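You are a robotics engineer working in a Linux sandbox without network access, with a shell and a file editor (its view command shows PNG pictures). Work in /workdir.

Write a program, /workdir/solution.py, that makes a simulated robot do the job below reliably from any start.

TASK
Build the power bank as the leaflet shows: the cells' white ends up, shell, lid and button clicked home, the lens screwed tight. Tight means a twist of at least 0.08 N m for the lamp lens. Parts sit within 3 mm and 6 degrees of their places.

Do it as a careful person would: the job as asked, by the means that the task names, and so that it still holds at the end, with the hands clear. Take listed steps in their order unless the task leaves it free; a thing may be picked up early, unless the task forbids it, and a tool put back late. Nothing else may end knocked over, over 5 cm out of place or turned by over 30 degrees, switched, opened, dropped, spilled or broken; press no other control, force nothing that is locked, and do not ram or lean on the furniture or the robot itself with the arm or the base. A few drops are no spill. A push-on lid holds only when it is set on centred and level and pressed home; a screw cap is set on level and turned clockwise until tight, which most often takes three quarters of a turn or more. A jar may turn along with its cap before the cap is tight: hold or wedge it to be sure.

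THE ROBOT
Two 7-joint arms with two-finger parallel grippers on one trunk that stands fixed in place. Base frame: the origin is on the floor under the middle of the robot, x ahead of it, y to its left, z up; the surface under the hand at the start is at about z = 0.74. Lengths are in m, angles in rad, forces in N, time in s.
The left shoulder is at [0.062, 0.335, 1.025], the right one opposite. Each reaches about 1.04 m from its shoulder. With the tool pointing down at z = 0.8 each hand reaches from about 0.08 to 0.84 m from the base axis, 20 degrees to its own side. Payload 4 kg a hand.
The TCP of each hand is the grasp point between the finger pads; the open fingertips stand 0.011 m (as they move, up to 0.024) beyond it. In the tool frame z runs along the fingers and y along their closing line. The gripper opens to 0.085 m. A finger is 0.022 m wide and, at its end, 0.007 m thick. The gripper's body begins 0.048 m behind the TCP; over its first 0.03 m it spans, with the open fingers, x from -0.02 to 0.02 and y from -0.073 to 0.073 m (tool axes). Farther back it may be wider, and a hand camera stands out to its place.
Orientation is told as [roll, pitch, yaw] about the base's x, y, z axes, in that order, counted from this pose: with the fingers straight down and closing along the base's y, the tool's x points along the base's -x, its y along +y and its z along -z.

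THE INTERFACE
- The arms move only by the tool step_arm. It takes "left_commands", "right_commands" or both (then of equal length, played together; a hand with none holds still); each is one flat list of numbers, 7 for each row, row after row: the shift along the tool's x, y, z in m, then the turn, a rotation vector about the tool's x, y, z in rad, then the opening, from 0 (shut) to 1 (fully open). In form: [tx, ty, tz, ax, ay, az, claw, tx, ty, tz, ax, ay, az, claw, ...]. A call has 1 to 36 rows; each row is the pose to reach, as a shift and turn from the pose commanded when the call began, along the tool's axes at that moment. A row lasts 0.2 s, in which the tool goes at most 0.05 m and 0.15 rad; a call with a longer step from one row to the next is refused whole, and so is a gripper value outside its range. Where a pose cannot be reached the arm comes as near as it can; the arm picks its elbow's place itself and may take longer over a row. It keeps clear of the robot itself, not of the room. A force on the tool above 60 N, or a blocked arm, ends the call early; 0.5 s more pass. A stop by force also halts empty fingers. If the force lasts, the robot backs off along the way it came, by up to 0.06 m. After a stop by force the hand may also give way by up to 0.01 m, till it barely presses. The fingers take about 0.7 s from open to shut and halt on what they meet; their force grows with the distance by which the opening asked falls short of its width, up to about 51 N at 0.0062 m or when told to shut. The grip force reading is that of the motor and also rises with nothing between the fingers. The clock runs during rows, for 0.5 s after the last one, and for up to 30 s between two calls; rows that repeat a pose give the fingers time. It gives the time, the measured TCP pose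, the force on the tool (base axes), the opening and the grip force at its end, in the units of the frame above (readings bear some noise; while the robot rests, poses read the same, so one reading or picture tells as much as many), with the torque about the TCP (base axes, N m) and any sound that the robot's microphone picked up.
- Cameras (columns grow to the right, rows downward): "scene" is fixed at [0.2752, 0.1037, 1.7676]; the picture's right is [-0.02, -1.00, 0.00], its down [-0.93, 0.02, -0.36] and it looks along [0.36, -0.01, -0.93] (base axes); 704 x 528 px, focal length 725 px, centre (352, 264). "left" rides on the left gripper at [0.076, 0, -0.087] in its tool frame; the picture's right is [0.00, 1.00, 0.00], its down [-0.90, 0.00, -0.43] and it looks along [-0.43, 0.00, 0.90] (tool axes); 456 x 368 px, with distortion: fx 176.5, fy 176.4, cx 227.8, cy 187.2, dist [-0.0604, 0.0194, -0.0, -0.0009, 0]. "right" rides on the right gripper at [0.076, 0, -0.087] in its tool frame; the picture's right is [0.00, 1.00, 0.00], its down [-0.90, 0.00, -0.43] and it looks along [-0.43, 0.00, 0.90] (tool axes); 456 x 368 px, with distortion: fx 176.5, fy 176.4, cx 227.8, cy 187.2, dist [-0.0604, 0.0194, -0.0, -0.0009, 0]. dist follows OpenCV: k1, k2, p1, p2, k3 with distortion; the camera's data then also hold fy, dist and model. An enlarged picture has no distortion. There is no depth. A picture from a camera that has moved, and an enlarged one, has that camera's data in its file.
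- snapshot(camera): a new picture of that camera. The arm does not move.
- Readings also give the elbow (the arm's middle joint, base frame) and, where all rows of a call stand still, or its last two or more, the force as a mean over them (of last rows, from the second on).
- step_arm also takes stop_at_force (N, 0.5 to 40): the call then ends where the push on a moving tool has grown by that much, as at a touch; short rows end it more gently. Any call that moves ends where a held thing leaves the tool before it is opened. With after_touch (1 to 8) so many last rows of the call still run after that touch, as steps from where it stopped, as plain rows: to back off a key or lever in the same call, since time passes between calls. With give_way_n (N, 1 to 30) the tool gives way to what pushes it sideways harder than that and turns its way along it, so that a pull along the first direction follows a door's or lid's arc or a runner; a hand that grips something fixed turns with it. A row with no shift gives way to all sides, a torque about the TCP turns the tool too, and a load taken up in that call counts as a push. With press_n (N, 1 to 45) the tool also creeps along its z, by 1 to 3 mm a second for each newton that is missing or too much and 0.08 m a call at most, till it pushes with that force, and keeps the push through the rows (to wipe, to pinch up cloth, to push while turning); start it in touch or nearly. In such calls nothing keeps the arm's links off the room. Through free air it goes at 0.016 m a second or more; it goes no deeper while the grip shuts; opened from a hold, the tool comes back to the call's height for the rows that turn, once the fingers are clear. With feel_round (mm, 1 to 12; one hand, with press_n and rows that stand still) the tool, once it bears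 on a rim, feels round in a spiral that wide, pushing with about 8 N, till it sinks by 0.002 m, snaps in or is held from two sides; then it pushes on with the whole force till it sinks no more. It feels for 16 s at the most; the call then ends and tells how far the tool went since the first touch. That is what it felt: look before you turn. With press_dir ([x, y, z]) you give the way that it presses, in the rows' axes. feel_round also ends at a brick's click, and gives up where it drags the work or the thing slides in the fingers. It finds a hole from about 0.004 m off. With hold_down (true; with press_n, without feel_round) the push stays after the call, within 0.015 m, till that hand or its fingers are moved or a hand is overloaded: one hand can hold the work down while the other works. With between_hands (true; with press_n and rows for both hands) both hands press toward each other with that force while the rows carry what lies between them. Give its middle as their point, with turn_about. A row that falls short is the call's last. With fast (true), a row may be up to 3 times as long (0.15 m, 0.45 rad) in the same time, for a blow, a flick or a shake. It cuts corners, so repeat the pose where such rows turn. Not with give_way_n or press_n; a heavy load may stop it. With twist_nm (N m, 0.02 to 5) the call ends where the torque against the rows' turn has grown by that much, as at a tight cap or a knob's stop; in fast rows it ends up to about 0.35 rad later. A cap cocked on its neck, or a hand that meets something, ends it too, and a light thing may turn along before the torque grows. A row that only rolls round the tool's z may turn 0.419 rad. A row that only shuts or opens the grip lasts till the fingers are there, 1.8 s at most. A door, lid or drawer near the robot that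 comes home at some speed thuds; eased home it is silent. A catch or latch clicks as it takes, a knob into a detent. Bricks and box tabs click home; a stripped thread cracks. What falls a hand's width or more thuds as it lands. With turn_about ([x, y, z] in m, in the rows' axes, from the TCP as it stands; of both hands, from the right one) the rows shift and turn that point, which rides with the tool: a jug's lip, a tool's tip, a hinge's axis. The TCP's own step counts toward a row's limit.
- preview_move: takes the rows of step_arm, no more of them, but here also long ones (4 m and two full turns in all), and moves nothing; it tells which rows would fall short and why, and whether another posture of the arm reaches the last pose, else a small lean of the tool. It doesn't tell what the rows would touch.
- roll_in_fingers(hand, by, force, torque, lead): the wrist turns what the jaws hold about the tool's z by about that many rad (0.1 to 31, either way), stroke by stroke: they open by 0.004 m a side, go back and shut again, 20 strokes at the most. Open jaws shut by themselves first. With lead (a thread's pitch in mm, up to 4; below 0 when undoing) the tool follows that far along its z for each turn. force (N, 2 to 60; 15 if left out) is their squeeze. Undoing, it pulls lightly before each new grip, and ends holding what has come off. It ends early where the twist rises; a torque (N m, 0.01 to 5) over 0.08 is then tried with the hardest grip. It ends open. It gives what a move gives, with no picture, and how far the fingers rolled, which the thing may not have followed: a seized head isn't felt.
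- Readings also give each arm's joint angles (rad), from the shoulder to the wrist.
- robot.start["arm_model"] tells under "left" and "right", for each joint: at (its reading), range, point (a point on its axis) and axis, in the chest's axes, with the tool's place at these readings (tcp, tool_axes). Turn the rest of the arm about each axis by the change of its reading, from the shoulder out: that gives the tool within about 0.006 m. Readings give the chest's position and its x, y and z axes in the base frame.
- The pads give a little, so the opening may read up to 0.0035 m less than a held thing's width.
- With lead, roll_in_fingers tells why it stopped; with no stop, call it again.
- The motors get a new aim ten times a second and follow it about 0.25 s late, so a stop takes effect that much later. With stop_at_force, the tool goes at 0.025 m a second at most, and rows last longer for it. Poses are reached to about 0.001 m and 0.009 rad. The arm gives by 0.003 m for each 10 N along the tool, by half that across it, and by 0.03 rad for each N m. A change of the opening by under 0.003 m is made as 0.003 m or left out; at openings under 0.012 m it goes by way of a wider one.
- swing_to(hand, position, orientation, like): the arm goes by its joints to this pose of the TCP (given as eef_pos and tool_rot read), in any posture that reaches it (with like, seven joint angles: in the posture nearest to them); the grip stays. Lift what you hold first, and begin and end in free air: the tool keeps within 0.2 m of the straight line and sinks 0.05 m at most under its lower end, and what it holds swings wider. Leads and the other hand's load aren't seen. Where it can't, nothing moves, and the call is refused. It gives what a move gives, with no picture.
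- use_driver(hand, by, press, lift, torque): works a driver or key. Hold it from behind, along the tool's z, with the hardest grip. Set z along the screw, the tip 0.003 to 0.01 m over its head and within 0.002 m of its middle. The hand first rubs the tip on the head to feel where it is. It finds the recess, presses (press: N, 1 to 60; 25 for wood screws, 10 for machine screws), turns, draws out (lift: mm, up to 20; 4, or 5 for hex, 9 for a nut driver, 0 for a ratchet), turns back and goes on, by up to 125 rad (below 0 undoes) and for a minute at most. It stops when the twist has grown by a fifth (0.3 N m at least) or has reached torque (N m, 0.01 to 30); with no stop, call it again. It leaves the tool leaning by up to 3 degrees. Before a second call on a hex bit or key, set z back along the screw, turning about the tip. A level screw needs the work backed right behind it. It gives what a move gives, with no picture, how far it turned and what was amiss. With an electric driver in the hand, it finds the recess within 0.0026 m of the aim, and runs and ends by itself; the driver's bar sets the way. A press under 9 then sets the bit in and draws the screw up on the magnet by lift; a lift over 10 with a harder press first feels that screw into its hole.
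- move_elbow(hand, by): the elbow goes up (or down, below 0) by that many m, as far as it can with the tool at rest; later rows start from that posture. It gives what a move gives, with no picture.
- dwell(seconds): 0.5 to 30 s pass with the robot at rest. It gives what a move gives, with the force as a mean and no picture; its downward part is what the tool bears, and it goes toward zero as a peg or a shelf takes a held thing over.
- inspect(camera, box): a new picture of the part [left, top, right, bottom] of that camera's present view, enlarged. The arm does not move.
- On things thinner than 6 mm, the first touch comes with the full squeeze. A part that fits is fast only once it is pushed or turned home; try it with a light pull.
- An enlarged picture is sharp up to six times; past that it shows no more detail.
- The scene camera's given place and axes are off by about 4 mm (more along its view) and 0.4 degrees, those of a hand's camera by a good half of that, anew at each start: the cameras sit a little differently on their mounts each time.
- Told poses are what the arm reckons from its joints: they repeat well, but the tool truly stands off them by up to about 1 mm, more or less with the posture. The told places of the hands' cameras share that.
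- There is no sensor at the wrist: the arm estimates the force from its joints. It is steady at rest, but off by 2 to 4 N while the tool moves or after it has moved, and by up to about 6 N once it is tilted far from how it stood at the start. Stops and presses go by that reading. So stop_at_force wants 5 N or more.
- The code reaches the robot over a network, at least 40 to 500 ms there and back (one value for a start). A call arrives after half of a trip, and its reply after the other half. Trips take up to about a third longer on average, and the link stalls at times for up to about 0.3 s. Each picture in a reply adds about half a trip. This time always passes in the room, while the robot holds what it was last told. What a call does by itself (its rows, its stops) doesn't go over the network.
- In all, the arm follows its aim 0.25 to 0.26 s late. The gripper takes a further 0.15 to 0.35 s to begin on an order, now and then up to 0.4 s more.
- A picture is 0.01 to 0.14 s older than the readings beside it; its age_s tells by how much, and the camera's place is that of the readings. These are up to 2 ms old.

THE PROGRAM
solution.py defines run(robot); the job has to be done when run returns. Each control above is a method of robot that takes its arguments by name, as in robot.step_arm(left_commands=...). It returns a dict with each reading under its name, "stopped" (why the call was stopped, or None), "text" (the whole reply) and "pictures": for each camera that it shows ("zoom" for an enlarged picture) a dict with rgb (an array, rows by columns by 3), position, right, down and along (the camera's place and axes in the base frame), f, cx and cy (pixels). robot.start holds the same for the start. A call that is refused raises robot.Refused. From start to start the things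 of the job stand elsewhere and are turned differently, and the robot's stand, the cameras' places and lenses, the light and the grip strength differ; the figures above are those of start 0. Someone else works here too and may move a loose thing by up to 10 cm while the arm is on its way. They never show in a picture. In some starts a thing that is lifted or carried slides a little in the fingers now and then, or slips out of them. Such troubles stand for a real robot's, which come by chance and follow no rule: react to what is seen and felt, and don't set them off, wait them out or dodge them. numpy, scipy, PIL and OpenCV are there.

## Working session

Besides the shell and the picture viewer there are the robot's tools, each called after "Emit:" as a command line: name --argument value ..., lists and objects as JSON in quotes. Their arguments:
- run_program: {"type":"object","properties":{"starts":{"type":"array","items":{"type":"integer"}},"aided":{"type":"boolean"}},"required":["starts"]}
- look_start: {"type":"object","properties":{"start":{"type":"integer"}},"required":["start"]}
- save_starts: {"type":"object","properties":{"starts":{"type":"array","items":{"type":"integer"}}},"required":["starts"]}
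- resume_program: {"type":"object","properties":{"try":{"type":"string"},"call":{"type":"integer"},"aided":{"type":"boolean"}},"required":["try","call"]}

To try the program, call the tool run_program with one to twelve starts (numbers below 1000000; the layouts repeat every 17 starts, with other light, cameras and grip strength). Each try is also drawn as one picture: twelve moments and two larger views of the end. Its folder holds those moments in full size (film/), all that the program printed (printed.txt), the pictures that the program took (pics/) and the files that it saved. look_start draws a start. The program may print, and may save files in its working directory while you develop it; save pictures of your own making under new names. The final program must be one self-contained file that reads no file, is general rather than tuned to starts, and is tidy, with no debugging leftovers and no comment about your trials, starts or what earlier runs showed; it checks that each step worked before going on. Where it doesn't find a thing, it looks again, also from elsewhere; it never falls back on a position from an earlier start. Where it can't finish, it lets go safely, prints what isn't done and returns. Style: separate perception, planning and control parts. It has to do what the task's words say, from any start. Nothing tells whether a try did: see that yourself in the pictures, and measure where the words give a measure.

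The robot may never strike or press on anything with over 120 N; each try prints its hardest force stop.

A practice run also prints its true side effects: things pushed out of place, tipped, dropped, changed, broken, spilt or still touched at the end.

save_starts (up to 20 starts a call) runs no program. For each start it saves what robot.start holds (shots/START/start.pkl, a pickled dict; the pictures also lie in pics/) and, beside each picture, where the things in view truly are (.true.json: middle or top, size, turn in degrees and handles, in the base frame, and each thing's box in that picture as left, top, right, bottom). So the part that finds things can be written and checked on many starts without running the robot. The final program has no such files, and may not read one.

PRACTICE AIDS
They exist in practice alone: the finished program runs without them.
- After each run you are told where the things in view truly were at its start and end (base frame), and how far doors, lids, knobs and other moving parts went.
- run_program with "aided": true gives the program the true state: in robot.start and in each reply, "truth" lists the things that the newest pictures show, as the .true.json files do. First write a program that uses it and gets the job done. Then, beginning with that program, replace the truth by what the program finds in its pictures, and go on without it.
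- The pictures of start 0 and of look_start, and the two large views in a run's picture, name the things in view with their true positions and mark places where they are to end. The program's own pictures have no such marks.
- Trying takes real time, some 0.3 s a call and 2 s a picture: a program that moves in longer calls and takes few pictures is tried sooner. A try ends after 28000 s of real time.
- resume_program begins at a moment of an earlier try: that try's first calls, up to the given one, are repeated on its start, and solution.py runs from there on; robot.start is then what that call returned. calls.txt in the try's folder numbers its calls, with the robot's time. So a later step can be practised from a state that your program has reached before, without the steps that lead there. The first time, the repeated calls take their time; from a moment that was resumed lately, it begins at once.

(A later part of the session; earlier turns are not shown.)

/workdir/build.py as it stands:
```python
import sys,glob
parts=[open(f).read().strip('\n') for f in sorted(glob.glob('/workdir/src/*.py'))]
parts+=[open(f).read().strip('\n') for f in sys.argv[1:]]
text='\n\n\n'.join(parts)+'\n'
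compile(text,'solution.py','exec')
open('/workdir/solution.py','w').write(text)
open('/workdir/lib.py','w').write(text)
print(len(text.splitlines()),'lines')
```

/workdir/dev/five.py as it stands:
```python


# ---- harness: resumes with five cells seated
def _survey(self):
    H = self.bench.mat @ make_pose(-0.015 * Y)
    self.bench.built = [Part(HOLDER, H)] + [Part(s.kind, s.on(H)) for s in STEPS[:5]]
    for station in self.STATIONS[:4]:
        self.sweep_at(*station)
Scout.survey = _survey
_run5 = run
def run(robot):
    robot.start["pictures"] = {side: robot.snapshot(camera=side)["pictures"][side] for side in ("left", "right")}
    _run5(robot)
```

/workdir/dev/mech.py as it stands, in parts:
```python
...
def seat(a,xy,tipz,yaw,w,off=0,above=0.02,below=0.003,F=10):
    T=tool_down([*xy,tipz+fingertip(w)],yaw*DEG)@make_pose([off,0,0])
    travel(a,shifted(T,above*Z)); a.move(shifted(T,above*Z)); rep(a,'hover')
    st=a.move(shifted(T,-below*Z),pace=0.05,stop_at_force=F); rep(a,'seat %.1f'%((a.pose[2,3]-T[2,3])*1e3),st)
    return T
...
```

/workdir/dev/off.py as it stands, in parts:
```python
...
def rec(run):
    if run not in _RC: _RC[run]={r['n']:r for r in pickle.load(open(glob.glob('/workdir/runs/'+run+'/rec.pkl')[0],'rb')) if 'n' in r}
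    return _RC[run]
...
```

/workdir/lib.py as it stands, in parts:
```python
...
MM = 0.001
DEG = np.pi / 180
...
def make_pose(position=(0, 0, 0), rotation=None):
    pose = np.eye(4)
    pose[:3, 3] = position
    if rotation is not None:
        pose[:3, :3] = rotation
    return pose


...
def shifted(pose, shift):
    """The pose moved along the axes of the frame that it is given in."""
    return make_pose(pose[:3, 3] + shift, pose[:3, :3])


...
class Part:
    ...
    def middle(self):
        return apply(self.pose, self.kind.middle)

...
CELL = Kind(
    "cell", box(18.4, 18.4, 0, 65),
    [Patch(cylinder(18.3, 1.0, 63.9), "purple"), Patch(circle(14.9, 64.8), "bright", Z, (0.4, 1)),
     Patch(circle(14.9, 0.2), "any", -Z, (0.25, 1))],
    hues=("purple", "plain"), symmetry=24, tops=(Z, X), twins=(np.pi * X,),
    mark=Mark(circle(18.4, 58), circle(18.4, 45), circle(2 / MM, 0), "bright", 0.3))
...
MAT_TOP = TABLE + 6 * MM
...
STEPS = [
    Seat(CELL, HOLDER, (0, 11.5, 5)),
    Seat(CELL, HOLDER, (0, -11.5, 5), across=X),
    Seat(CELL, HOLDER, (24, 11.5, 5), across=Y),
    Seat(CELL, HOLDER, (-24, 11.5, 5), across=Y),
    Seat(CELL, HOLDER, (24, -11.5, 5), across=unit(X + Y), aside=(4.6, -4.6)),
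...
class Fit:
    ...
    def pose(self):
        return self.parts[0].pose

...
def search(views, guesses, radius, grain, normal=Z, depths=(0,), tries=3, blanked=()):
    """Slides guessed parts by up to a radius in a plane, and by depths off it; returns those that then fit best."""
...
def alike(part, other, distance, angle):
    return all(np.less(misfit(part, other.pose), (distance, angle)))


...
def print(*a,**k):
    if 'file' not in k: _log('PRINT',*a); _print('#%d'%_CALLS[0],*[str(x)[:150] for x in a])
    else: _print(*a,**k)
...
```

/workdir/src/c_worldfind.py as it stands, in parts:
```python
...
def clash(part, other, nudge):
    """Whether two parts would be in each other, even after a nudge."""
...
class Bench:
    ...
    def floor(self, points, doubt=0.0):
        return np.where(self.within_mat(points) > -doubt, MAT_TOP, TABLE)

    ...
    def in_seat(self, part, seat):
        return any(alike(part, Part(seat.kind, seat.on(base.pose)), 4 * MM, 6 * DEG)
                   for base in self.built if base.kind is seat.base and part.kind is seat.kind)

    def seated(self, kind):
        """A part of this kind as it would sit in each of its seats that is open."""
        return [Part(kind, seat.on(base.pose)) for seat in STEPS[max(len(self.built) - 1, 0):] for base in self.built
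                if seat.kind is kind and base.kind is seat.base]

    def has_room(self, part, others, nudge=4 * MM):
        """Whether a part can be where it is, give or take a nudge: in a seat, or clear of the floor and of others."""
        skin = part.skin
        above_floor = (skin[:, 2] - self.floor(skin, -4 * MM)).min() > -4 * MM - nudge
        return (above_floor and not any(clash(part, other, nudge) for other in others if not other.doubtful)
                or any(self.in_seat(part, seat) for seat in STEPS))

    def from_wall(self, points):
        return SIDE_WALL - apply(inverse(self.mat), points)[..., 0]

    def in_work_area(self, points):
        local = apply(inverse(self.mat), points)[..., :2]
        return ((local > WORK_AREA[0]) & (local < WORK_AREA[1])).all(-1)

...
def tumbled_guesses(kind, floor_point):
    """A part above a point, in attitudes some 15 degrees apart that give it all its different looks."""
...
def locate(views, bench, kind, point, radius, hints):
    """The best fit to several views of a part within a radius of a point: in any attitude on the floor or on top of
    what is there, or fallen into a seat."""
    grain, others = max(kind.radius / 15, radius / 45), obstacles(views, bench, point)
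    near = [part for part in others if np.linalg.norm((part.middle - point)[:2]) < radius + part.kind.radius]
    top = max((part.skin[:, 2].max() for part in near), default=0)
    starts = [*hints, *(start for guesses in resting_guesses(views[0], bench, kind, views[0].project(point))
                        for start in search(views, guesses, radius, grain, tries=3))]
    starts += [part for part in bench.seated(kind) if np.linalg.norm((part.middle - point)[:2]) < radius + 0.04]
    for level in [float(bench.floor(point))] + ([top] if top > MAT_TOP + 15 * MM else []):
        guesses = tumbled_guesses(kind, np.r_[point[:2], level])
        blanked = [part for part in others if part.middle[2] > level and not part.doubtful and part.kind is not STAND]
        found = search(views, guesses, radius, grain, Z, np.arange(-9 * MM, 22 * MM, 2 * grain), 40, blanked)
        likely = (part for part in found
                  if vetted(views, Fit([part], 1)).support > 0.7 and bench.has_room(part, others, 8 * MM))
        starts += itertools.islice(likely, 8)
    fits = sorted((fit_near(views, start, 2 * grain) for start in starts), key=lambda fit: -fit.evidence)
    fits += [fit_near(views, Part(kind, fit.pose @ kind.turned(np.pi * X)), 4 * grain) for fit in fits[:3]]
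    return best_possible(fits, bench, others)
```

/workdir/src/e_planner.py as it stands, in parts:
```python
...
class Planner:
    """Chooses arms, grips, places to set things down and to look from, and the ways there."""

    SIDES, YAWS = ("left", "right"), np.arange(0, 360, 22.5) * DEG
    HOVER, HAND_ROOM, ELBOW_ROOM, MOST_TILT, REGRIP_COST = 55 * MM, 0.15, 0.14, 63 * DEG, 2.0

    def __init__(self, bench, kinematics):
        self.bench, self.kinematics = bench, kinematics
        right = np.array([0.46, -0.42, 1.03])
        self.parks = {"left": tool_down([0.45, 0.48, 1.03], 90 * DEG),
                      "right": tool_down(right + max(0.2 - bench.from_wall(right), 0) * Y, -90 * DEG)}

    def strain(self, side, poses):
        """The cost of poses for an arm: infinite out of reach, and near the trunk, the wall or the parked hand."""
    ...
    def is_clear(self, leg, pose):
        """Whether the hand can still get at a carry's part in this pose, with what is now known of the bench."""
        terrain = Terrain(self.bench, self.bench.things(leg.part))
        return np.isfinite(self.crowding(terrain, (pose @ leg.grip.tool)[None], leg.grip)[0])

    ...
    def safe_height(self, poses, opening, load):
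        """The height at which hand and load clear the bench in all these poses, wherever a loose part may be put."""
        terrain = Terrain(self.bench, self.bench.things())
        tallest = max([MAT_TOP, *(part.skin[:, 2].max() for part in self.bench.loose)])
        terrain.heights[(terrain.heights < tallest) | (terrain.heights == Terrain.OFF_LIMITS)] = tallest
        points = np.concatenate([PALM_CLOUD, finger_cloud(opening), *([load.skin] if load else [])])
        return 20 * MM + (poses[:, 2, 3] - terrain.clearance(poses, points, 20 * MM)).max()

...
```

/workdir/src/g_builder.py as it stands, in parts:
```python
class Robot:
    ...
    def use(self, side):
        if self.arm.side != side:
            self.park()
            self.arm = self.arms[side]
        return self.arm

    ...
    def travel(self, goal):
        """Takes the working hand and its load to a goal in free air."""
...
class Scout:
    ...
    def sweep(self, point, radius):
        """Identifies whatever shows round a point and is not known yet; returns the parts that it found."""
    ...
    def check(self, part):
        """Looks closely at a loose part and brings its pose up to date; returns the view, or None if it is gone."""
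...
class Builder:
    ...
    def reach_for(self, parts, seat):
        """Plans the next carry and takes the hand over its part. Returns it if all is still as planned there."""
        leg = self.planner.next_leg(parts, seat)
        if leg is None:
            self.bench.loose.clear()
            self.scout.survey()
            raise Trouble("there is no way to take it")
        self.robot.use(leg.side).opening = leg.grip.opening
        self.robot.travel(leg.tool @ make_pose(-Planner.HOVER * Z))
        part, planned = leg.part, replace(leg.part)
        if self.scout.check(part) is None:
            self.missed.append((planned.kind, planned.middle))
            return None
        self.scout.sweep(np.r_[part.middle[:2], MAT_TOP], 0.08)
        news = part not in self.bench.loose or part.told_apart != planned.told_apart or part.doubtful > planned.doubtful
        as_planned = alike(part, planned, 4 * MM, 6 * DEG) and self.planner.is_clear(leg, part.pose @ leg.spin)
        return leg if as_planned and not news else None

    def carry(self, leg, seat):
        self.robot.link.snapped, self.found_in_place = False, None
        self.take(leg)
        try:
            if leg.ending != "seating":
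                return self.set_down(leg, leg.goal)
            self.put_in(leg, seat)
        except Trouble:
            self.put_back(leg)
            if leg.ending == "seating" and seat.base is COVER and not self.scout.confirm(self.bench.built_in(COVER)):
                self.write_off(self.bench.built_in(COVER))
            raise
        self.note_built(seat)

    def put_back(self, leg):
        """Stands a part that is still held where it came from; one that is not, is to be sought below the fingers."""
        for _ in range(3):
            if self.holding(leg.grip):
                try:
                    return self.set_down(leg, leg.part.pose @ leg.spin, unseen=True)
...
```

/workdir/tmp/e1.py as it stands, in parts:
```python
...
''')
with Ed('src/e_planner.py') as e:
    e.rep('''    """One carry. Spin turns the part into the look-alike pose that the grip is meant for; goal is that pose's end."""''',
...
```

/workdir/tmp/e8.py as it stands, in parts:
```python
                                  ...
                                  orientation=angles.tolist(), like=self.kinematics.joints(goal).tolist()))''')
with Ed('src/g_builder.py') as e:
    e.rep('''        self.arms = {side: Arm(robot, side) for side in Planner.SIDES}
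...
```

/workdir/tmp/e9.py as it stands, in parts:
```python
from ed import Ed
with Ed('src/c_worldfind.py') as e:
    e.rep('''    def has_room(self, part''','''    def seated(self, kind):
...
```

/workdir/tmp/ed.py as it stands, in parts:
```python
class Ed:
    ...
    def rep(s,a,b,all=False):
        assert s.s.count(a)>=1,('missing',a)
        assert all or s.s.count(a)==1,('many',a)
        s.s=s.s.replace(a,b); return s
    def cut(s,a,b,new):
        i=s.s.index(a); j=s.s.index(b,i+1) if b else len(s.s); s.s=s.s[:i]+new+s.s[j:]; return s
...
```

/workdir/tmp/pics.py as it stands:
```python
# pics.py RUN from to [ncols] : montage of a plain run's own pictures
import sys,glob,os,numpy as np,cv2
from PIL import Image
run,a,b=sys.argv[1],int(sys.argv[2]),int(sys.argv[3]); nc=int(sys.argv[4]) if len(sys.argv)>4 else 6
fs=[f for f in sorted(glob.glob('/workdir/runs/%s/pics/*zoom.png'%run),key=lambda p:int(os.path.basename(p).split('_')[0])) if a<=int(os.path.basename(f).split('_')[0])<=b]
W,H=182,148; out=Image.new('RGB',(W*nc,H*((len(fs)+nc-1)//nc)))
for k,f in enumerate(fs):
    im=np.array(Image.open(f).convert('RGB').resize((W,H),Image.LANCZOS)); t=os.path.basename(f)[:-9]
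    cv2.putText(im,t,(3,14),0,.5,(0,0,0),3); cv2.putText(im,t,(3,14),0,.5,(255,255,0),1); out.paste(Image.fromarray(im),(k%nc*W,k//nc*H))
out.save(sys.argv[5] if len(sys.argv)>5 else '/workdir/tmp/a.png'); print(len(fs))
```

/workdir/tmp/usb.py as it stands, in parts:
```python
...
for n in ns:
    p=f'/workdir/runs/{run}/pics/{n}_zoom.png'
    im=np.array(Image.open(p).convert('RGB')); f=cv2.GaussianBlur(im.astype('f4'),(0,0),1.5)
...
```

```bash
cd /workdir && awk '$1>=40 && $1<=150' runs/039_start136/trace.txt | grep -v "sweep <" | cut -c1-190 | head -60
```

```text
  46   849   LOCATE cell <14> <15> <16> cell [743.  470.4 746.8] t90 s0.37 e55 err[  22.  -262.6   -2.2] tilt 90 3s
  50   857   identify <18> lens [781.2 458.  760. ] t87 s0.46 err[137.2 650.    5. ] tilt 0
  57   871   identify <21> lens [633.2 -21.9 759.8] t90 s0.55 err[-10.8 170.1   4.8] tilt 0
  59   885   swing left [-0.4  0.3  0.   1.6 -0.   1.3  1.9]
  63   889   identify <23> lens [634.  -15.4 759.8] t90 s0.23 2
  74   910   swing right [ 0.1  0.2  0.   1.6 -0.   1.3  1.5]
  84   923   identify <30> cell [722.  735.1 749.2] t90 s0.78 err[1.  2.1 0.2] tilt 90
  85   923   identify <31> cell [818.4 426.8 754.2] t91 s0.39 4
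  88   932   identify <32> cell [721.8 733.9 749.2] t90 s0.70 err[0.8 0.9 0.2] tilt 90
  88   932   examined cell [721.8 733.9 749.2] t90 True
  88   932 LEG cell [721.8 733.9 749.2] t90 left w65 30>30 tipping [661.1 399.  755.2] c1.3 3.0s
  91   940   identify <33> cell [722.3 734.5 749.1] t90 s0.81 err[1.3 1.5 0.1] tilt 90
  94   946   feel True l left [ 0.2 -0.2 -0.1] F [2.1 0.8 0.1] w77.2 q [-0.3  1.1  0.2  1.   0.3  0.6  2.1]
  96   950   took w65.3
  97   956     reply step_arm stopped in row 28 (left hand): the held thing left the tool; the commanded pose is now the measured one ['heard: thud']
  97   956 MISS left stopped in row 28 (left hand): the held thing left the tool; goal [654.8 405.8 831.3] t30 miss [ -83.    85.1  232.   -22.7  -16.6 -106.8] q0 [-0.3  1.1  0.2  1.   0.3  
  97   956 PRINT cell: stopped in row 28 (left hand): the held thing left the tool; the commanded pose is now the measured one
 103   967   identify <36> cell [735.2 448.  755.2] t90 s0.87 err[ 2.2 -1.   0.2] tilt 90
 113   985   LOCATE cell <37> <38> <39> cell [734.1 448.4 756.3] t91 s0.79 e68 err[ 1.1 -0.6  1.3] tilt 90 3s
 113   985 LEG cell [734.1 448.4 756.3] t91 left w18 46>45 standing [711.1 399.1 778.5] c2.7 3.4s
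 116   997   checked cell [734.1 448.4 756.3] t91 err[ 1.1 -0.6  1.3] tilt 90  
 119  1003   feel True l left [ 0.1 -0.6  0.2] F [-3.6  3.2 -1.1] w29.9 q [-0.7  1.3 -0.5  1.  -0.4  1.1  1.9]
 121  1007   took w17.9
 126  1016   held <42> cell s0.95 [-1.6  0.1  0.2] [-0.1 -4.2  0.1] err[ 0.8  0.3 -0.6] tilt 1
 128  1022   feel True l left [-0.3 -0.2  1.9] F [-1.6  1.6  3.8] w17.9 q [-0.4  0.9  0.   1.7 -1.4  0.6 -1. ]
 131  1027 LEG cell [711.1 399.1 778.5] t0 left w18 0>0 seating  c0.0 0.3s
 135  1035   identify <43> cell [709.7 398.5 778.5] t0 s0.98 err[ 0.7 -0.5  0.5] tilt 0
 138  1041   feel True l left [ 0.  -0.   0.5] F [-0.2  2.4  0.2] w29.9 q [-0.1  1.   0.1  0.9 -0.1  1.2  0.1]
 140  1045   took w18.5
 143  1050   built <45> holder s0.90 e71 [-0.3 -0.6  0.2  0.   0.  -0.2] err[ 0.9 -0.7  0.2] tilt 0
 146  1053   held <46> cell s1.00 [-0.6  0.3  0.5] [-0.8 -0.2 -0. ] err[-0.  -0.6 -0.7] tilt 1
 148  1063   feel True l left [0.4 0.5 2.5] F [-0.7  2.2  4.6] w18.5 q [ 0.2  0.9 -0.1  1.2  0.1  1.   0.4]
```

View /workdir/runs/039_start136/film.png

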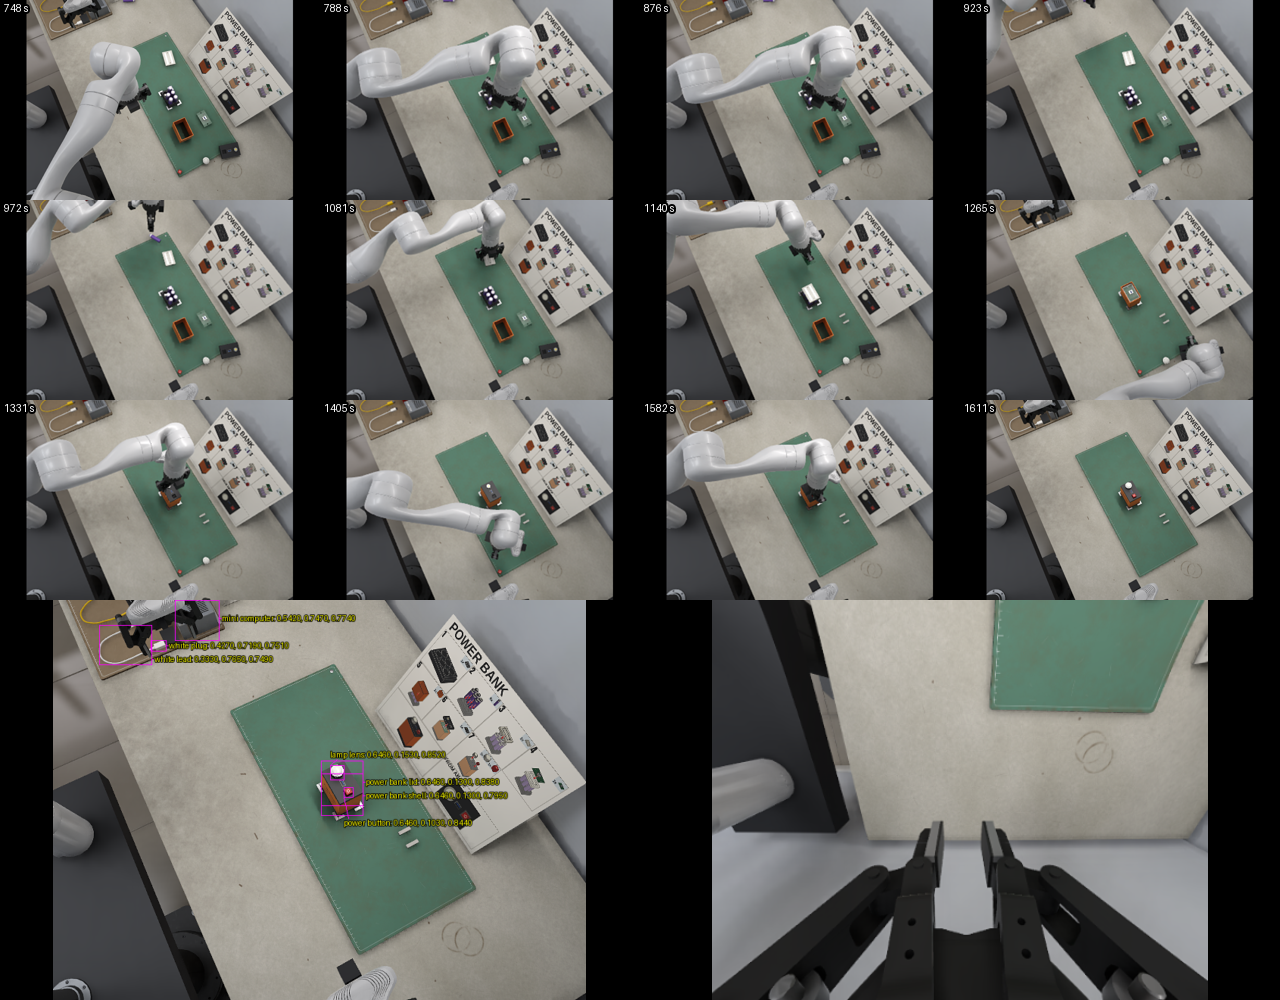

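```bash
cd /workdir; python3 build.py dev/trace.py
```

```text
2292 lines
```

Emit:
run_program --starts '[138,140]' --aided true

```text
start 138: the program ran to its end; ended at 1056 s after 501 calls; force stops 0; side effects: none; picture: runs/040_start138/film.png
truly, at the start (base frame, m): lithium cell middle [0.428, 0.212, 0.749], turned -91.0 degrees; lithium cell middle [0.51, -0.149, 0.778], turned 161.0 degrees; lithium cell middle [0.484, 0.054, 0.778], turned 152.0 degrees; lithium cell middle [0.75, 0.042, 0.778], turned 120.0 degrees; lithium cell middle [0.621, 0.121, 0.778], turned -26.0 degrees; lithium cell middle [0.632, 0.228, 0.778], turned -99.0 degrees; contact cover middle [0.707, -0.049, 0.755], turned -39.0 degrees; charging board middle [0.685, -0.23, 0.759], turned -90.0 degrees; power bank shell middle [0.611, -0.283, 0.774], turned 96.0 degrees; power bank lid middle [0.629, -0.403, 0.756], turned -37.0 degrees; power button middle [0.48, -0.301, 0.753], turned 157.0 degrees; lamp lens middle [0.531, -0.078, 0.755], turned 40.0 degrees; cell holder middle [0.595, -0.07, 0.756], turned -90.0 degrees; green work mat middle [0.61, -0.07, 0.747], turned -90.0 degrees; power bank leaflet middle [0.877, -0.14, 0.873], turned -90.0 degrees; mini computer middle [0.492, 0.547, 0.774], turned -90.0 degrees
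truly, at the end (base frame, m): lithium cell middle [0.584, -0.046, 0.783], turned 80.0 degrees; lithium cell middle [0.607, -0.07, 0.783], turned 165.0 degrees; lithium cell middle [0.584, -0.094, 0.783], turned -146.0 degrees; lithium cell middle [0.607, -0.094, 0.783], turned 147.0 degrees; lithium cell middle [0.584, -0.069, 0.783], turned -11.0 degrees; lithium cell middle [0.607, -0.046, 0.783], turned -175.0 degrees; contact cover middle [0.596, -0.069, 0.818], turned 90.0 degrees; charging board middle [0.596, -0.069, 0.825], turned -90.0 degrees; power bank shell middle [0.595, -0.07, 0.795], turned 90.0 degrees; power bank lid middle [0.595, -0.07, 0.838], turned -90.0 degrees; power button middle [0.595, -0.097, 0.844], turned 180.0 degrees; lamp lens middle [0.596, -0.047, 0.852], turned 56.0 degrees; mini computer middle [0.492, 0.547, 0.774], turned -90.0 degrees; white plug middle [0.377, 0.519, 0.751], turned -90.0 degrees; white lead middle [0.284, 0.565, 0.749]; brown work mat middle [0.38, 0.775, 0.747], turned -90.0 degrees
#66 cell: the fingers did not get hold of the cell
#177 cell: the fingers did not get hold of the cell
calls 501 sim 1056 cpu 129 elbow-wall 0.31

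start 140: the program ran to its end; ended at 1148 s after 451 calls; force stops 0; side effects: none; picture: runs/040_start140/film.png
truly, at the start (base frame, m): lithium cell middle [0.546, -0.153, 0.778], turned 162.0 degrees; lithium cell middle [0.576, 0.231, 0.778], turned 134.0 degrees; lithium cell middle [0.576, 0.016, 0.778], turned -45.0 degrees; lithium cell middle [0.719, -0.105, 0.778], turned 100.0 degrees; lithium cell middle [0.684, 0.09, 0.778], turned 14.0 degrees; lithium cell middle [0.666, 0.266, 0.778], turned 144.0 degrees; contact cover middle [0.753, 0.06, 0.755], turned 167.0 degrees; charging board middle [0.735, -0.18, 0.759], turned -90.0 degrees; power bank shell middle [0.624, -0.134, 0.774], turned -82.0 degrees; power bank lid middle [0.731, -0.346, 0.756], turned -118.0 degrees; power button middle [0.542, -0.366, 0.747], turned -167.0 degrees; lamp lens middle [0.582, -0.317, 0.755], turned 116.0 degrees; cell holder middle [0.645, -0.02, 0.756], turned -90.0 degrees; green work mat middle [0.66, -0.02, 0.747], turned -90.0 degrees
truly, at the end (base frame, m): lithium cell middle [0.657, -0.019, 0.783], turned 176.0 degrees; lithium cell middle [0.657, 0.005, 0.783], turned 49.0 degrees; lithium cell middle [0.634, 0.005, 0.783], turned -60.0 degrees; lithium cell middle [0.657, -0.043, 0.783], turned 165.0 degrees; lithium cell middle [0.634, -0.019, 0.783], turned 25.0 degrees; lithium cell middle [0.634, -0.043, 0.783], turned -171.0 degrees; contact cover middle [0.645, -0.02, 0.818], turned 89.0 degrees; power bank shell middle [0.645, -0.019, 0.795], turned 90.0 degrees; power bank lid middle [0.645, -0.019, 0.838], turned -90.0 degrees; power button middle [0.645, -0.046, 0.844], turned 179.0 degrees; lamp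 lens middle [0.646, 0.004, 0.852], turned 145.0 degrees; white plug middle [0.427, 0.569, 0.751], turned -90.0 degrees; mini computer middle [0.542, 0.597, 0.774], turned -90.0 degrees; white lead middle [0.333, 0.615, 0.749]; brown work mat middle [0.43, 0.825, 0.747], turned -90.0 degrees
#68 cell: the fingers did not get hold of the cell
#139 cell: the fingers did not get hold of the cell
calls 451 sim 1148 cpu 71 elbow-wall 0.20
```

```bash
cd /workdir && for a in "040_start138 58 68" "040_start138 170 178" "040_start140 60 69" "040_start140 132 140"; do set -- $a; awk -v a=$2 -v b=$3 '$1>=a && $1<=b' runs/$1/trace.txt | grep -v "sweep <" | cut -c1-170; echo; done; cat > solution.py <<'E'
def run(robot):
    print(robot.start["text"][:1500])
E
```

```text
  58    92   built <24> cell s0.94 e31 [-0.3 -0.2  0.1 -0.   0.1 -0.1] err[0.7 0.5 0.6] tilt 0
  58    92 INSTALLED cell
  58    92 LEG cell [482.5  54.  778.5] t0 right w18 0>0 seating  c0.0 1.1s
  61    98   identify <25> cell [484.6  54.4 778.4] t0 s0.98 err[0.6 0.4 0.4] tilt 0
  64   103   feel True r left [0.2 0.2 0.6] F [-1.4  0.1  1.9] w30.1 q [ 0.8  0.8  0.1  1.3 -0.   1.   0.1]
  66   107     reply step_arm stopped in row 5 (right hand): the held thing left the tool; the commanded pose is now the measured one []
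  66   107 PRINT cell: the fingers did not get hold of the cell

 170   342   built <54> cell s0.94 e29 [ 0.4 -0.3  0.2 -0.   0.  -0. ] err[-0.8 -0.3  0.7] tilt 0
 170   342 INSTALLED cell
 170   342 LEG cell [394.5   7.6 749.3] t90 left w18 6>0 standing [508.9  19.7 755.2] c4.9 6.4s
 173   353   checked cell [394.5   7.6 749.3] t90 err[0.5 0.6 0.3] tilt 90  
 176   359   feel True l left [-0.   0.4  0.3] F [-1. -1.  1.] w30.8 q [ 0.9  0.8  0.2  1.8 -0.   0.7 -0.2]
 177   360 PRINT cell: the fingers did not get hold of the cell

  60   140   swing right [-0.2  0.3 -0.   1.6  0.   1.3  1.8]
  63   147   identify <25> cell [683.8  91.1 778.4] t0 s0.97 err[-0.2  1.1  0.4] tilt 0
  66   155   feel True l left [-0.2  0.1  0.1] F [-3.1  0.1  1.9] w30.1 q [ 0.4  1.1  0.2  0.8 -0.2  1.3  0.2]
  68   159     reply step_arm stopped in row 5 (left hand): the held thing left the tool; the commanded pose is now the measured one []
  68   159 PRINT cell: the fingers did not get hold of the cell

 134   328   identify <42> cell [575.9 231.9 778.4] t0 s0.97 err[-0.1  0.9  0.4] tilt 0
 137   336   feel True l left [0.2 0.5 0.2] F [-1.7  1.2  1.3] w30.1 q [ 0.2  0.7  0.1  1.5 -0.1  0.9  0.1]
 139   339     reply step_arm stopped in row 5 (left hand): the held thing left the tool; the commanded pose is now the measured one []
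 139   339 PRINT cell: the fingers did not get hold of the cell
```

Emit:
resume_program --try "036_start140" --call 259 --aided true

```text
start 140: the program ran to its end; ended at 617 s after 0 calls; force stops 0; side effects: pb shell is still touched; picture: runs/041_start140/film.png
truly, at the start (base frame, m): lithium cell middle [0.546, -0.153, 0.778], turned 162.0 degrees; lithium cell middle [0.576, 0.231, 0.778], turned 134.0 degrees; lithium cell middle [0.576, 0.016, 0.778], turned -45.0 degrees; lithium cell middle [0.719, -0.105, 0.778], turned 100.0 degrees; lithium cell middle [0.684, 0.09, 0.778], turned 14.0 degrees; lithium cell middle [0.666, 0.266, 0.778], turned 144.0 degrees; contact cover middle [0.753, 0.06, 0.755], turned 167.0 degrees; charging board middle [0.735, -0.18, 0.759], turned -90.0 degrees; power bank shell middle [0.624, -0.134, 0.774], turned -82.0 degrees; power bank lid middle [0.731, -0.346, 0.756], turned -118.0 degrees; power button middle [0.542, -0.366, 0.747], turned -167.0 degrees; lamp lens middle [0.582, -0.317, 0.755], turned 116.0 degrees; cell holder middle [0.645, -0.02, 0.756], turned -90.0 degrees; green work mat middle [0.66, -0.02, 0.747], turned -90.0 degrees
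truly, at the end (base frame, m): lithium cell middle [0.657, -0.02, 0.783], turned 179.0 degrees; lithium cell middle [0.657, 0.004, 0.783], turned 59.0 degrees; lithium cell middle [0.633, 0.004, 0.783], turned -63.0 degrees; lithium cell middle [0.656, -0.044, 0.783], turned 178.0 degrees; lithium cell middle [0.633, -0.02, 0.783], turned 41.0 degrees; lithium cell middle [0.633, -0.044, 0.783], turned -171.0 degrees; contact cover middle [0.645, -0.02, 0.818], turned 90.0 degrees; charging board middle [0.645, -0.02, 0.825], turned -90.0 degrees; power bank shell middle [0.589, -0.15, 0.774], turned -84.0 degrees; power bank lid middle [0.731, -0.346, 0.756], turned -118.0 degrees; power button middle [0.542, -0.366, 0.747], turned -167.0 degrees; lamp lens middle [0.582, -0.317, 0.755], turned 116.0 degrees; cell holder middle [0.645, -0.02, 0.756], turned -90.0 degrees; green work mat middle [0.66, -0.02, 0.747], turned -90.0 degrees; power bank leaflet middle [0.925, -0.006, 0.873], turned -90.0 degrees
time: 617.0
left_eef_pos: [0.5357, -0.1074, 0.8236]
left_tool_rot: [-0.005, -0.794, 0.138]
left_force: [-5.3, -2.2, 13.1]
left_mean force: [-5.56, -2.11, 12.96]
left_wrist_torque: [0.16, 0.17, 0.25]
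left_width: 0.0151
left_gripper_force: 0.0
left_joint angles: [1.054, 0.911, -0.019, 1.538, 1.227, 0.798, 0.984]
left_elbow: [0.229, 0.0442, 1.2829]
right_eef_pos: [0.46, -0.4196, 1.0304]
right_tool_rot: [-0.003, 0.0, -1.567]
right_force: [-1.3, -0.7, -0.9]
right_mean force: [-1.34, -0.83, -0.82]
right_wrist_torque: [0.26, 0.01, 0.0]
right_width: 0.0851
right_gripper_force: 0.0
right_joint angles: [-0.209, 0.265, 0.017, 1.599, -0.003, 1.281, 1.801]
right_elbow: [0.167, -0.3578, 1.4311]
left joints allow a turn about the tool's z of: [2.094, -5.76]
chest position: [-0.0003, 0.0001, 1.0249]
chest axes: [[1.0, 0.0, 0.0002], [0.0, 1.0, 0.0], [-0.0002, 0.0, 1.0]]
```

```bash
cd /workdir && cp tmp/solution_plain_036.py solution.py; ls runs/036_start140/film runs/041_start140/film; ls runs/036_start140/pics | grep png | sort -n | tr '\n' ' ' | sed 's/_zoom.png//g'; python3 tmp/pics.py 036_start140 245 312 6
```

```text
runs/036_start140/film:
00_0s.png
01_44s.png
02_84s.png
03_127s.png
04_194s.png
05_280s.png
06_348s.png
07_490s.png
08_672s.png
09_836s.png
10_1034s.png
11_1191s.png

runs/041_start140/film:
00_0s.png
01_31s.png
02_55s.png
03_84s.png
04_112s.png
05_147s.png
06_208s.png
07_265s.png
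08_331s.png
09_419s.png
10_516s.png
11_617s.png
000_left.png 000_right.png 000_scene.png 004 005 009 010 017 018 019 020 022 023 028 029 030 031 033 040 041 042 043 045 049 050 054 055 065 068 075 081 082 091 095 101 107 108 116 120 126 133 136 138 146 149 155 158 162 163 171 174 180 183 187 188 199 200 203 207 212 215 216 224 227 233 236 237 245 246 254 255 263 266 272 277 278 279 287 290 295 298 317 318 323 327 331 337 338 345 346 357 358 365 368 381 382 390 393 398 411 412 419 422 434 438 441 445 450 451 458 459 468 469 478 479 487 488 495 499 504 14
```

View /workdir/tmp/a.png

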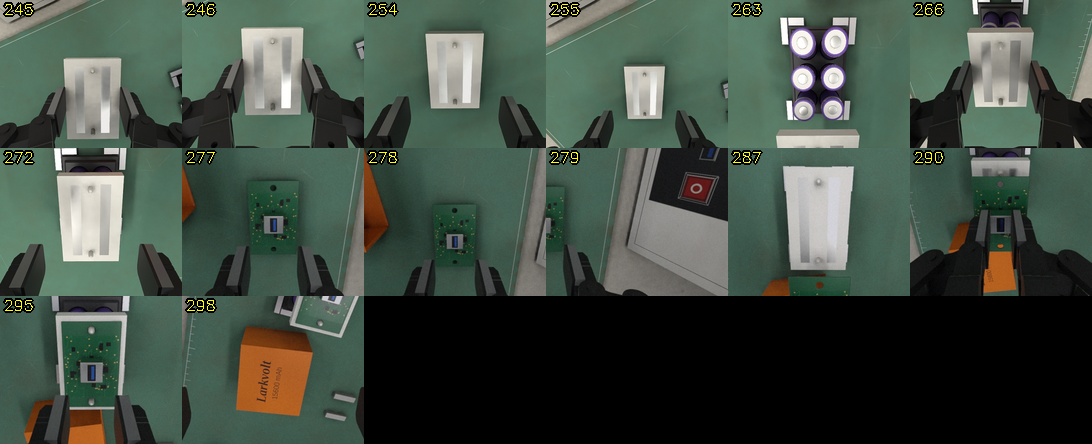

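View /workdir/runs/041_start140/film.png

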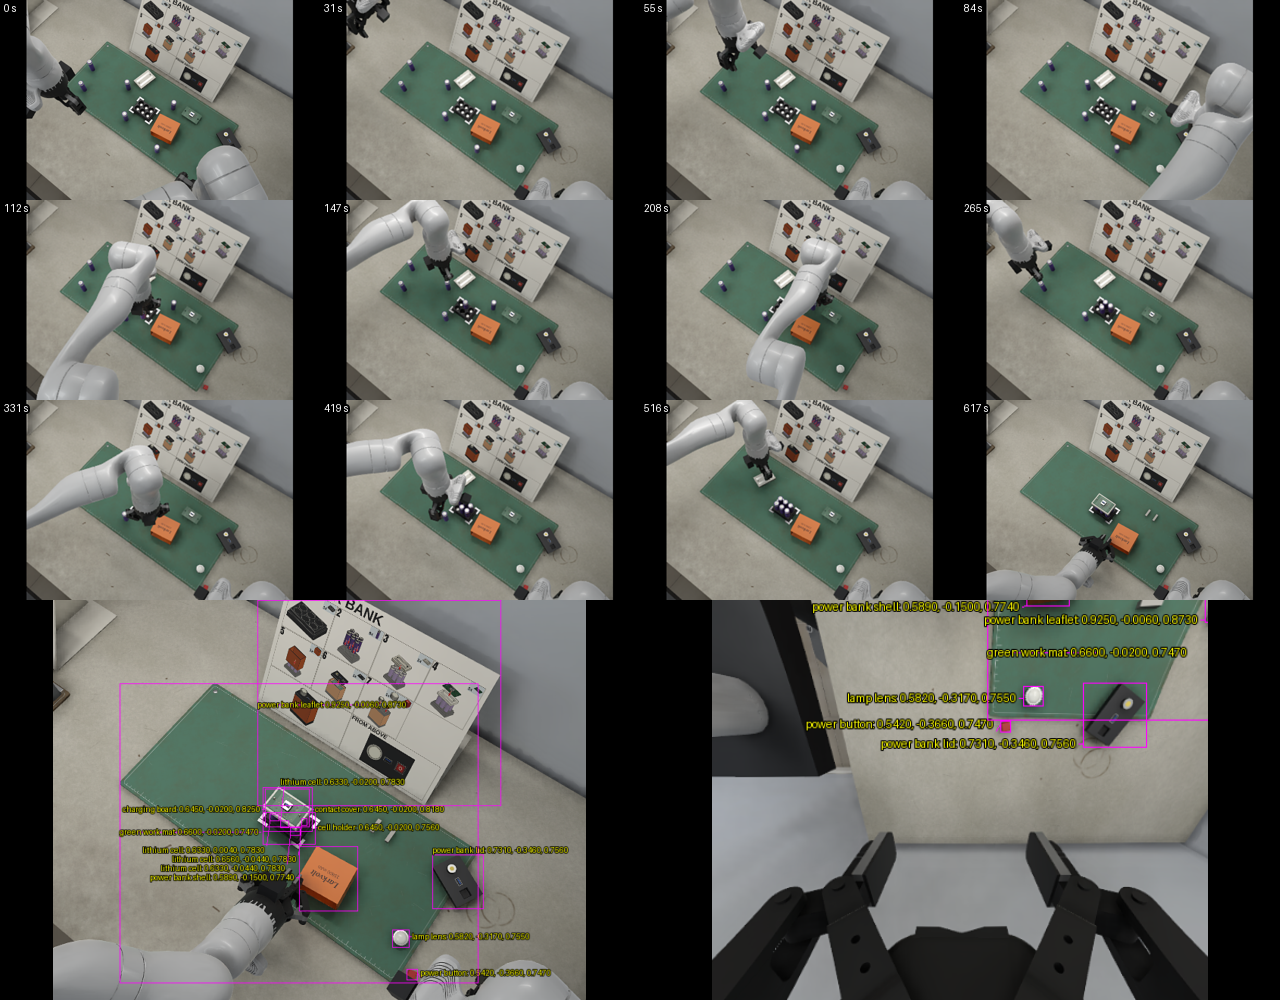

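```bash
cd /workdir/tmp
python3 - <<'E'
from ed import Ed
with Ed('src/g_builder.py') as e:
    e.cut('''        self.robot.use(leg.side).opening = leg.grip.opening
''','''    def carry(self, leg, seat):''','''        self.robot.use(leg.side).opening = leg.grip.opening
        planned, hover = replace(leg.part), leg.tool @ make_pose(-Planner.HOVER * Z)
        rise = self.planner.safe_height(hover[None], leg.grip.opening, None) - hover[2, 3]
        if rise > Planner.HEADROOM:
            self.robot.travel(shifted(hover, rise * Z))
            if not self.as_planned(leg, planned):
                return None
        try:
            self.robot.travel(hover)
        except Trouble:
            self.lose(leg.part)
            raise
        if self.scout.check(leg.part) is None:
            self.missed.append((planned.kind, planned.middle))
            return None
        return leg if self.as_planned(leg, planned) else None

    def as_planned(self, leg, planned):
        """Looks round a carry's part; tells whether it is as it was thought to be, and the hand can get at it."""
        part = leg.part
        self.scout.sweep(np.r_[part.middle[:2], MAT_TOP], 0.08)
        news = part not in self.bench.loose or part.told_apart != planned.told_apart or part.doubtful > planned.doubtful
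        return not news and alike(part, planned, 4 * MM, 6 * DEG) and self.planner.is_clear(leg, part.pose @ leg.spin)

    def lose(self, part):
        """Forgets where a loose part is, so that it is sought again."""
        self.bench.loose.remove(part)
        self.missed.append((part.kind, part.middle))

''')
with Ed('src/e_planner.py') as e:
    e.rep('''    HOVER, HAND_ROOM, ELBOW_ROOM, MOST_TILT, REGRIP_COST = 55 * MM, 0.15, 0.14, 63 * DEG, 2.0
''','''    HOVER, HEADROOM, HAND_ROOM, ELBOW_ROOM = 55 * MM, 20 * MM, 0.15, 0.14
    MOST_TILT, REGRIP_COST = 63 * DEG, 2.0
''')
    e.rep("return 20 * MM + (poses[:, 2, 3]","return self.HEADROOM + (poses[:, 2, 3]")
E
cd .. && python3 build.py dev/trace.py && awk 'length>120' src/*.py; grep -n "def reach_for" -A 40 src/g_builder.py | head -12; python3 dev/show.py 3 0.9 035_start117:153,154,155 035_start118:151,152,153 035_start132:80,81,82
```

```text
2311 lines
346:    def reach_for(self, parts, seat):
347-        """Plans the next carry and takes the hand over its part. Returns it if all is still as planned there."""
348-        leg = self.planner.next_leg(parts, seat)
349-        if leg is None:
350-            self.bench.loose.clear()
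351-            self.scout.survey()
352-            raise Trouble("there is no way to take it")
353-        self.robot.use(leg.side).opening = leg.grip.opening
354-        planned, hover = replace(leg.part), leg.tool @ make_pose(-Planner.HOVER * Z)
355-        rise = self.planner.safe_height(hover[None], leg.grip.opening, None) - hover[2, 3]
356-        if rise > Planner.HEADROOM:
357-            self.robot.travel(shifted(hover, rise * Z))
```

View /workdir/tmp/a.png

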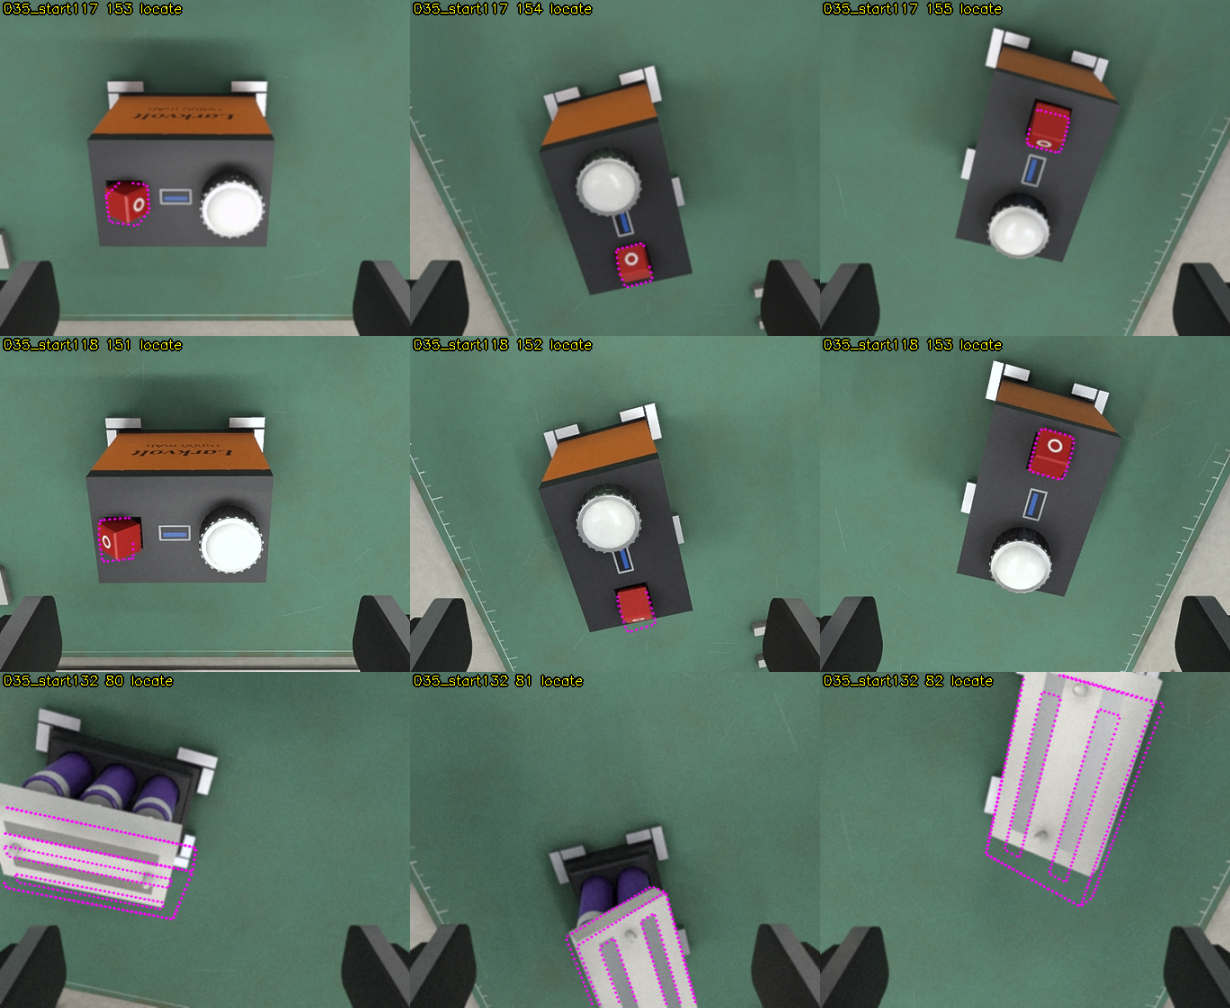

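```bash
cd /workdir/tmp && python3 - <<'E'
from ed import Ed
with Ed('src/c_worldfind.py') as e:
    e.cut('''    def has_room(self''','''    def from_wall''','''    def has_room(self, part, others, nudge=4 * MM):
        """Whether a part can be where it is, give or take a nudge: in a seat, or clear of the floor and of others.

        Over its seat a part may reach into hollows that the shapes leave out, and is given a larger nudge.
        """
        skin = part.skin
        above_floor = (skin[:, 2] - self.floor(skin, -4 * MM)).min() > -4 * MM - nudge
        if any(alike(part, seated, 0.7 * part.kind.radius, np.inf) for seated in self.seated(part.kind)):
            nudge = 8 * MM
        return (above_floor and not any(clash(part, other, nudge) for other in others if not other.doubtful)
                or any(self.in_seat(part, seat) for seat in STEPS))

''')
    e.rep('''    """The best fit to several views of a part within a radius of a point: in any attitude on the floor or on top of
    what is there, or fallen into a seat."""''','''    """The best fit to several views of a part within a radius of a point: in any attitude on the floor, on top of
    what is there, or fallen onto a seat."""''')
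    e.cut('''    starts += [part for part in bench.seated(kind)''','''        blanked = [''','''    seated = [part for part in bench.seated(kind) if np.linalg.norm((part.middle - point)[:2]) < radius + 0.04]
    starts += seated
    places = [(np.r_[point[:2], level], radius) for level in (float(bench.floor(point)), top)[:1 + (top > MAT_TOP + 15 * MM)]]
    places += [(part.pose[:3, 3], 0.7 * kind.radius) for part in seated[:1] if kind is not CELL]
    for place, spread in places:
        guesses, level = tumbled_guesses(kind, place), place[2]
''')
    e.rep("found = search(views, guesses, radius, grain, Z,","found = search(views, guesses, spread, grain, Z,")
E
cd .. && python3 build.py dev/trace.py && python3 - <<'E'
import sys; sys.path.insert(0,'/workdir/dev')
from off import *
for run,ns,k in (('035_start117',(153,156,181,184),'button'),('035_start118',(151,154,182,185),'button'),('035_start132',(80,83,86),'cover')):
    for n in ns:
        r=rec(run)[n]; t=[t for t in r['truth'] if k in t['name']]
        print(run,n,r['tag'],r['point'],r.get('radius'),[(x['centre'],x['tilt'],x['foot_top_z']) for x in t], [o[0][:3] for o in r['others']])
E
time python3 dev/t_loc.py 035_start117:button:153-186 035_start118:button:151-187 035_start132:cover:80-88
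```

```text
2319 lines
#0 035_start117 153 locate [0.59 0.04 0.8 ] 0.07245184540902454 [([0.596, 0.005, 0.846], 51, [0.835, 0.856])] ['hol', 'cel', 'cel', 'cel', 'cel', 'cel', 'cel', 'cov', 'boa', 'she', 'lid', 'len', 'boa']
#0 035_start117 156 locate [0.59 0.   0.85] 0.02245184540902453 [([0.596, 0.005, 0.846], 51, [0.835, 0.856])] ['hol', 'cel', 'cel', 'cel', 'cel', 'cel', 'cel', 'cov', 'boa', 'she', 'lid', 'len', 'boa']
#0 035_start117 181 locate [0.59 0.04 0.8 ] 0.07245184540902454 [([0.596, 0.005, 0.846], 51, [0.835, 0.856])] ['hol', 'cel', 'cel', 'cel', 'cel', 'cel', 'cel', 'cov', 'boa', 'she', 'lid', 'len', 'boa']
#0 035_start117 184 locate [0.59 0.   0.85] 0.02245184540902453 [([0.596, 0.005, 0.846], 51, [0.835, 0.856])] ['hol', 'cel', 'cel', 'cel', 'cel', 'cel', 'cel', 'cov', 'boa', 'she', 'lid', 'len', 'boa']
#0 035_start118 151 locate [0.6  0.04 0.8 ] 0.07245184540902454 [([0.596, 0.002, 0.846], 45, [0.835, 0.856])] ['hol', 'cel', 'cel', 'cel', 'cel', 'cel', 'cel', 'cov', 'boa', 'she', 'lid', 'len', 'boa']
#0 035_start118 154 locate [0.6  0.   0.85] 0.02245184540902453 [([0.596, 0.002, 0.846], 45, [0.835, 0.856])] ['hol', 'cel', 'cel', 'cel', 'cel', 'cel', 'cel', 'cov', 'boa', 'she', 'lid', 'len', 'boa']
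#0 035_start118 182 locate [0.6  0.04 0.8 ] 0.07245184540902454 [([0.596, 0.002, 0.846], 45, [0.835, 0.856])] ['hol', 'cel', 'cel', 'cel', 'cel', 'cel', 'cel', 'cov', 'boa', 'she', 'lid', 'len', 'boa']
#0 035_start118 185 locate [0.6  0.   0.85] 0.02245184540902453 [([0.596, 0.002, 0.846], 45, [0.835, 0.856])] ['hol', 'cel', 'cel', 'cel', 'cel', 'cel', 'cel', 'cov', 'boa', 'she', 'lid', 'len', 'boa']
#0 035_start132 80 locate [0.6  0.14 0.77] 0.04290806335093856 [([0.603, 0.08, 0.824], 26, [0.805, 0.843])] ['hol', 'cel', 'cel', 'cel', 'cel', 'cel', 'cel']
#0 035_start132 83 locate [0.6  0.08 0.77] 0.06790806335093856 [([0.603, 0.08, 0.824], 26, [0.805, 0.843])] ['she', 'boa', 'hol', 'cel', 'cel', 'cel', 'cel', 'cel', 'cel', 'boa']
#0 035_start132 86 locate [0.59 0.09 0.77] 0.09290806335093857 [([0.603, 0.08, 0.824], 26, [0.805, 0.843])] ['she', 'boa', 'hol', 'cel', 'cel', 'cel', 'cel', 'cel', 'cel', 'boa']
Still running in the background as job /tmp/bash_jobs.1000/c485a2d3f835 (pid 13415).
```

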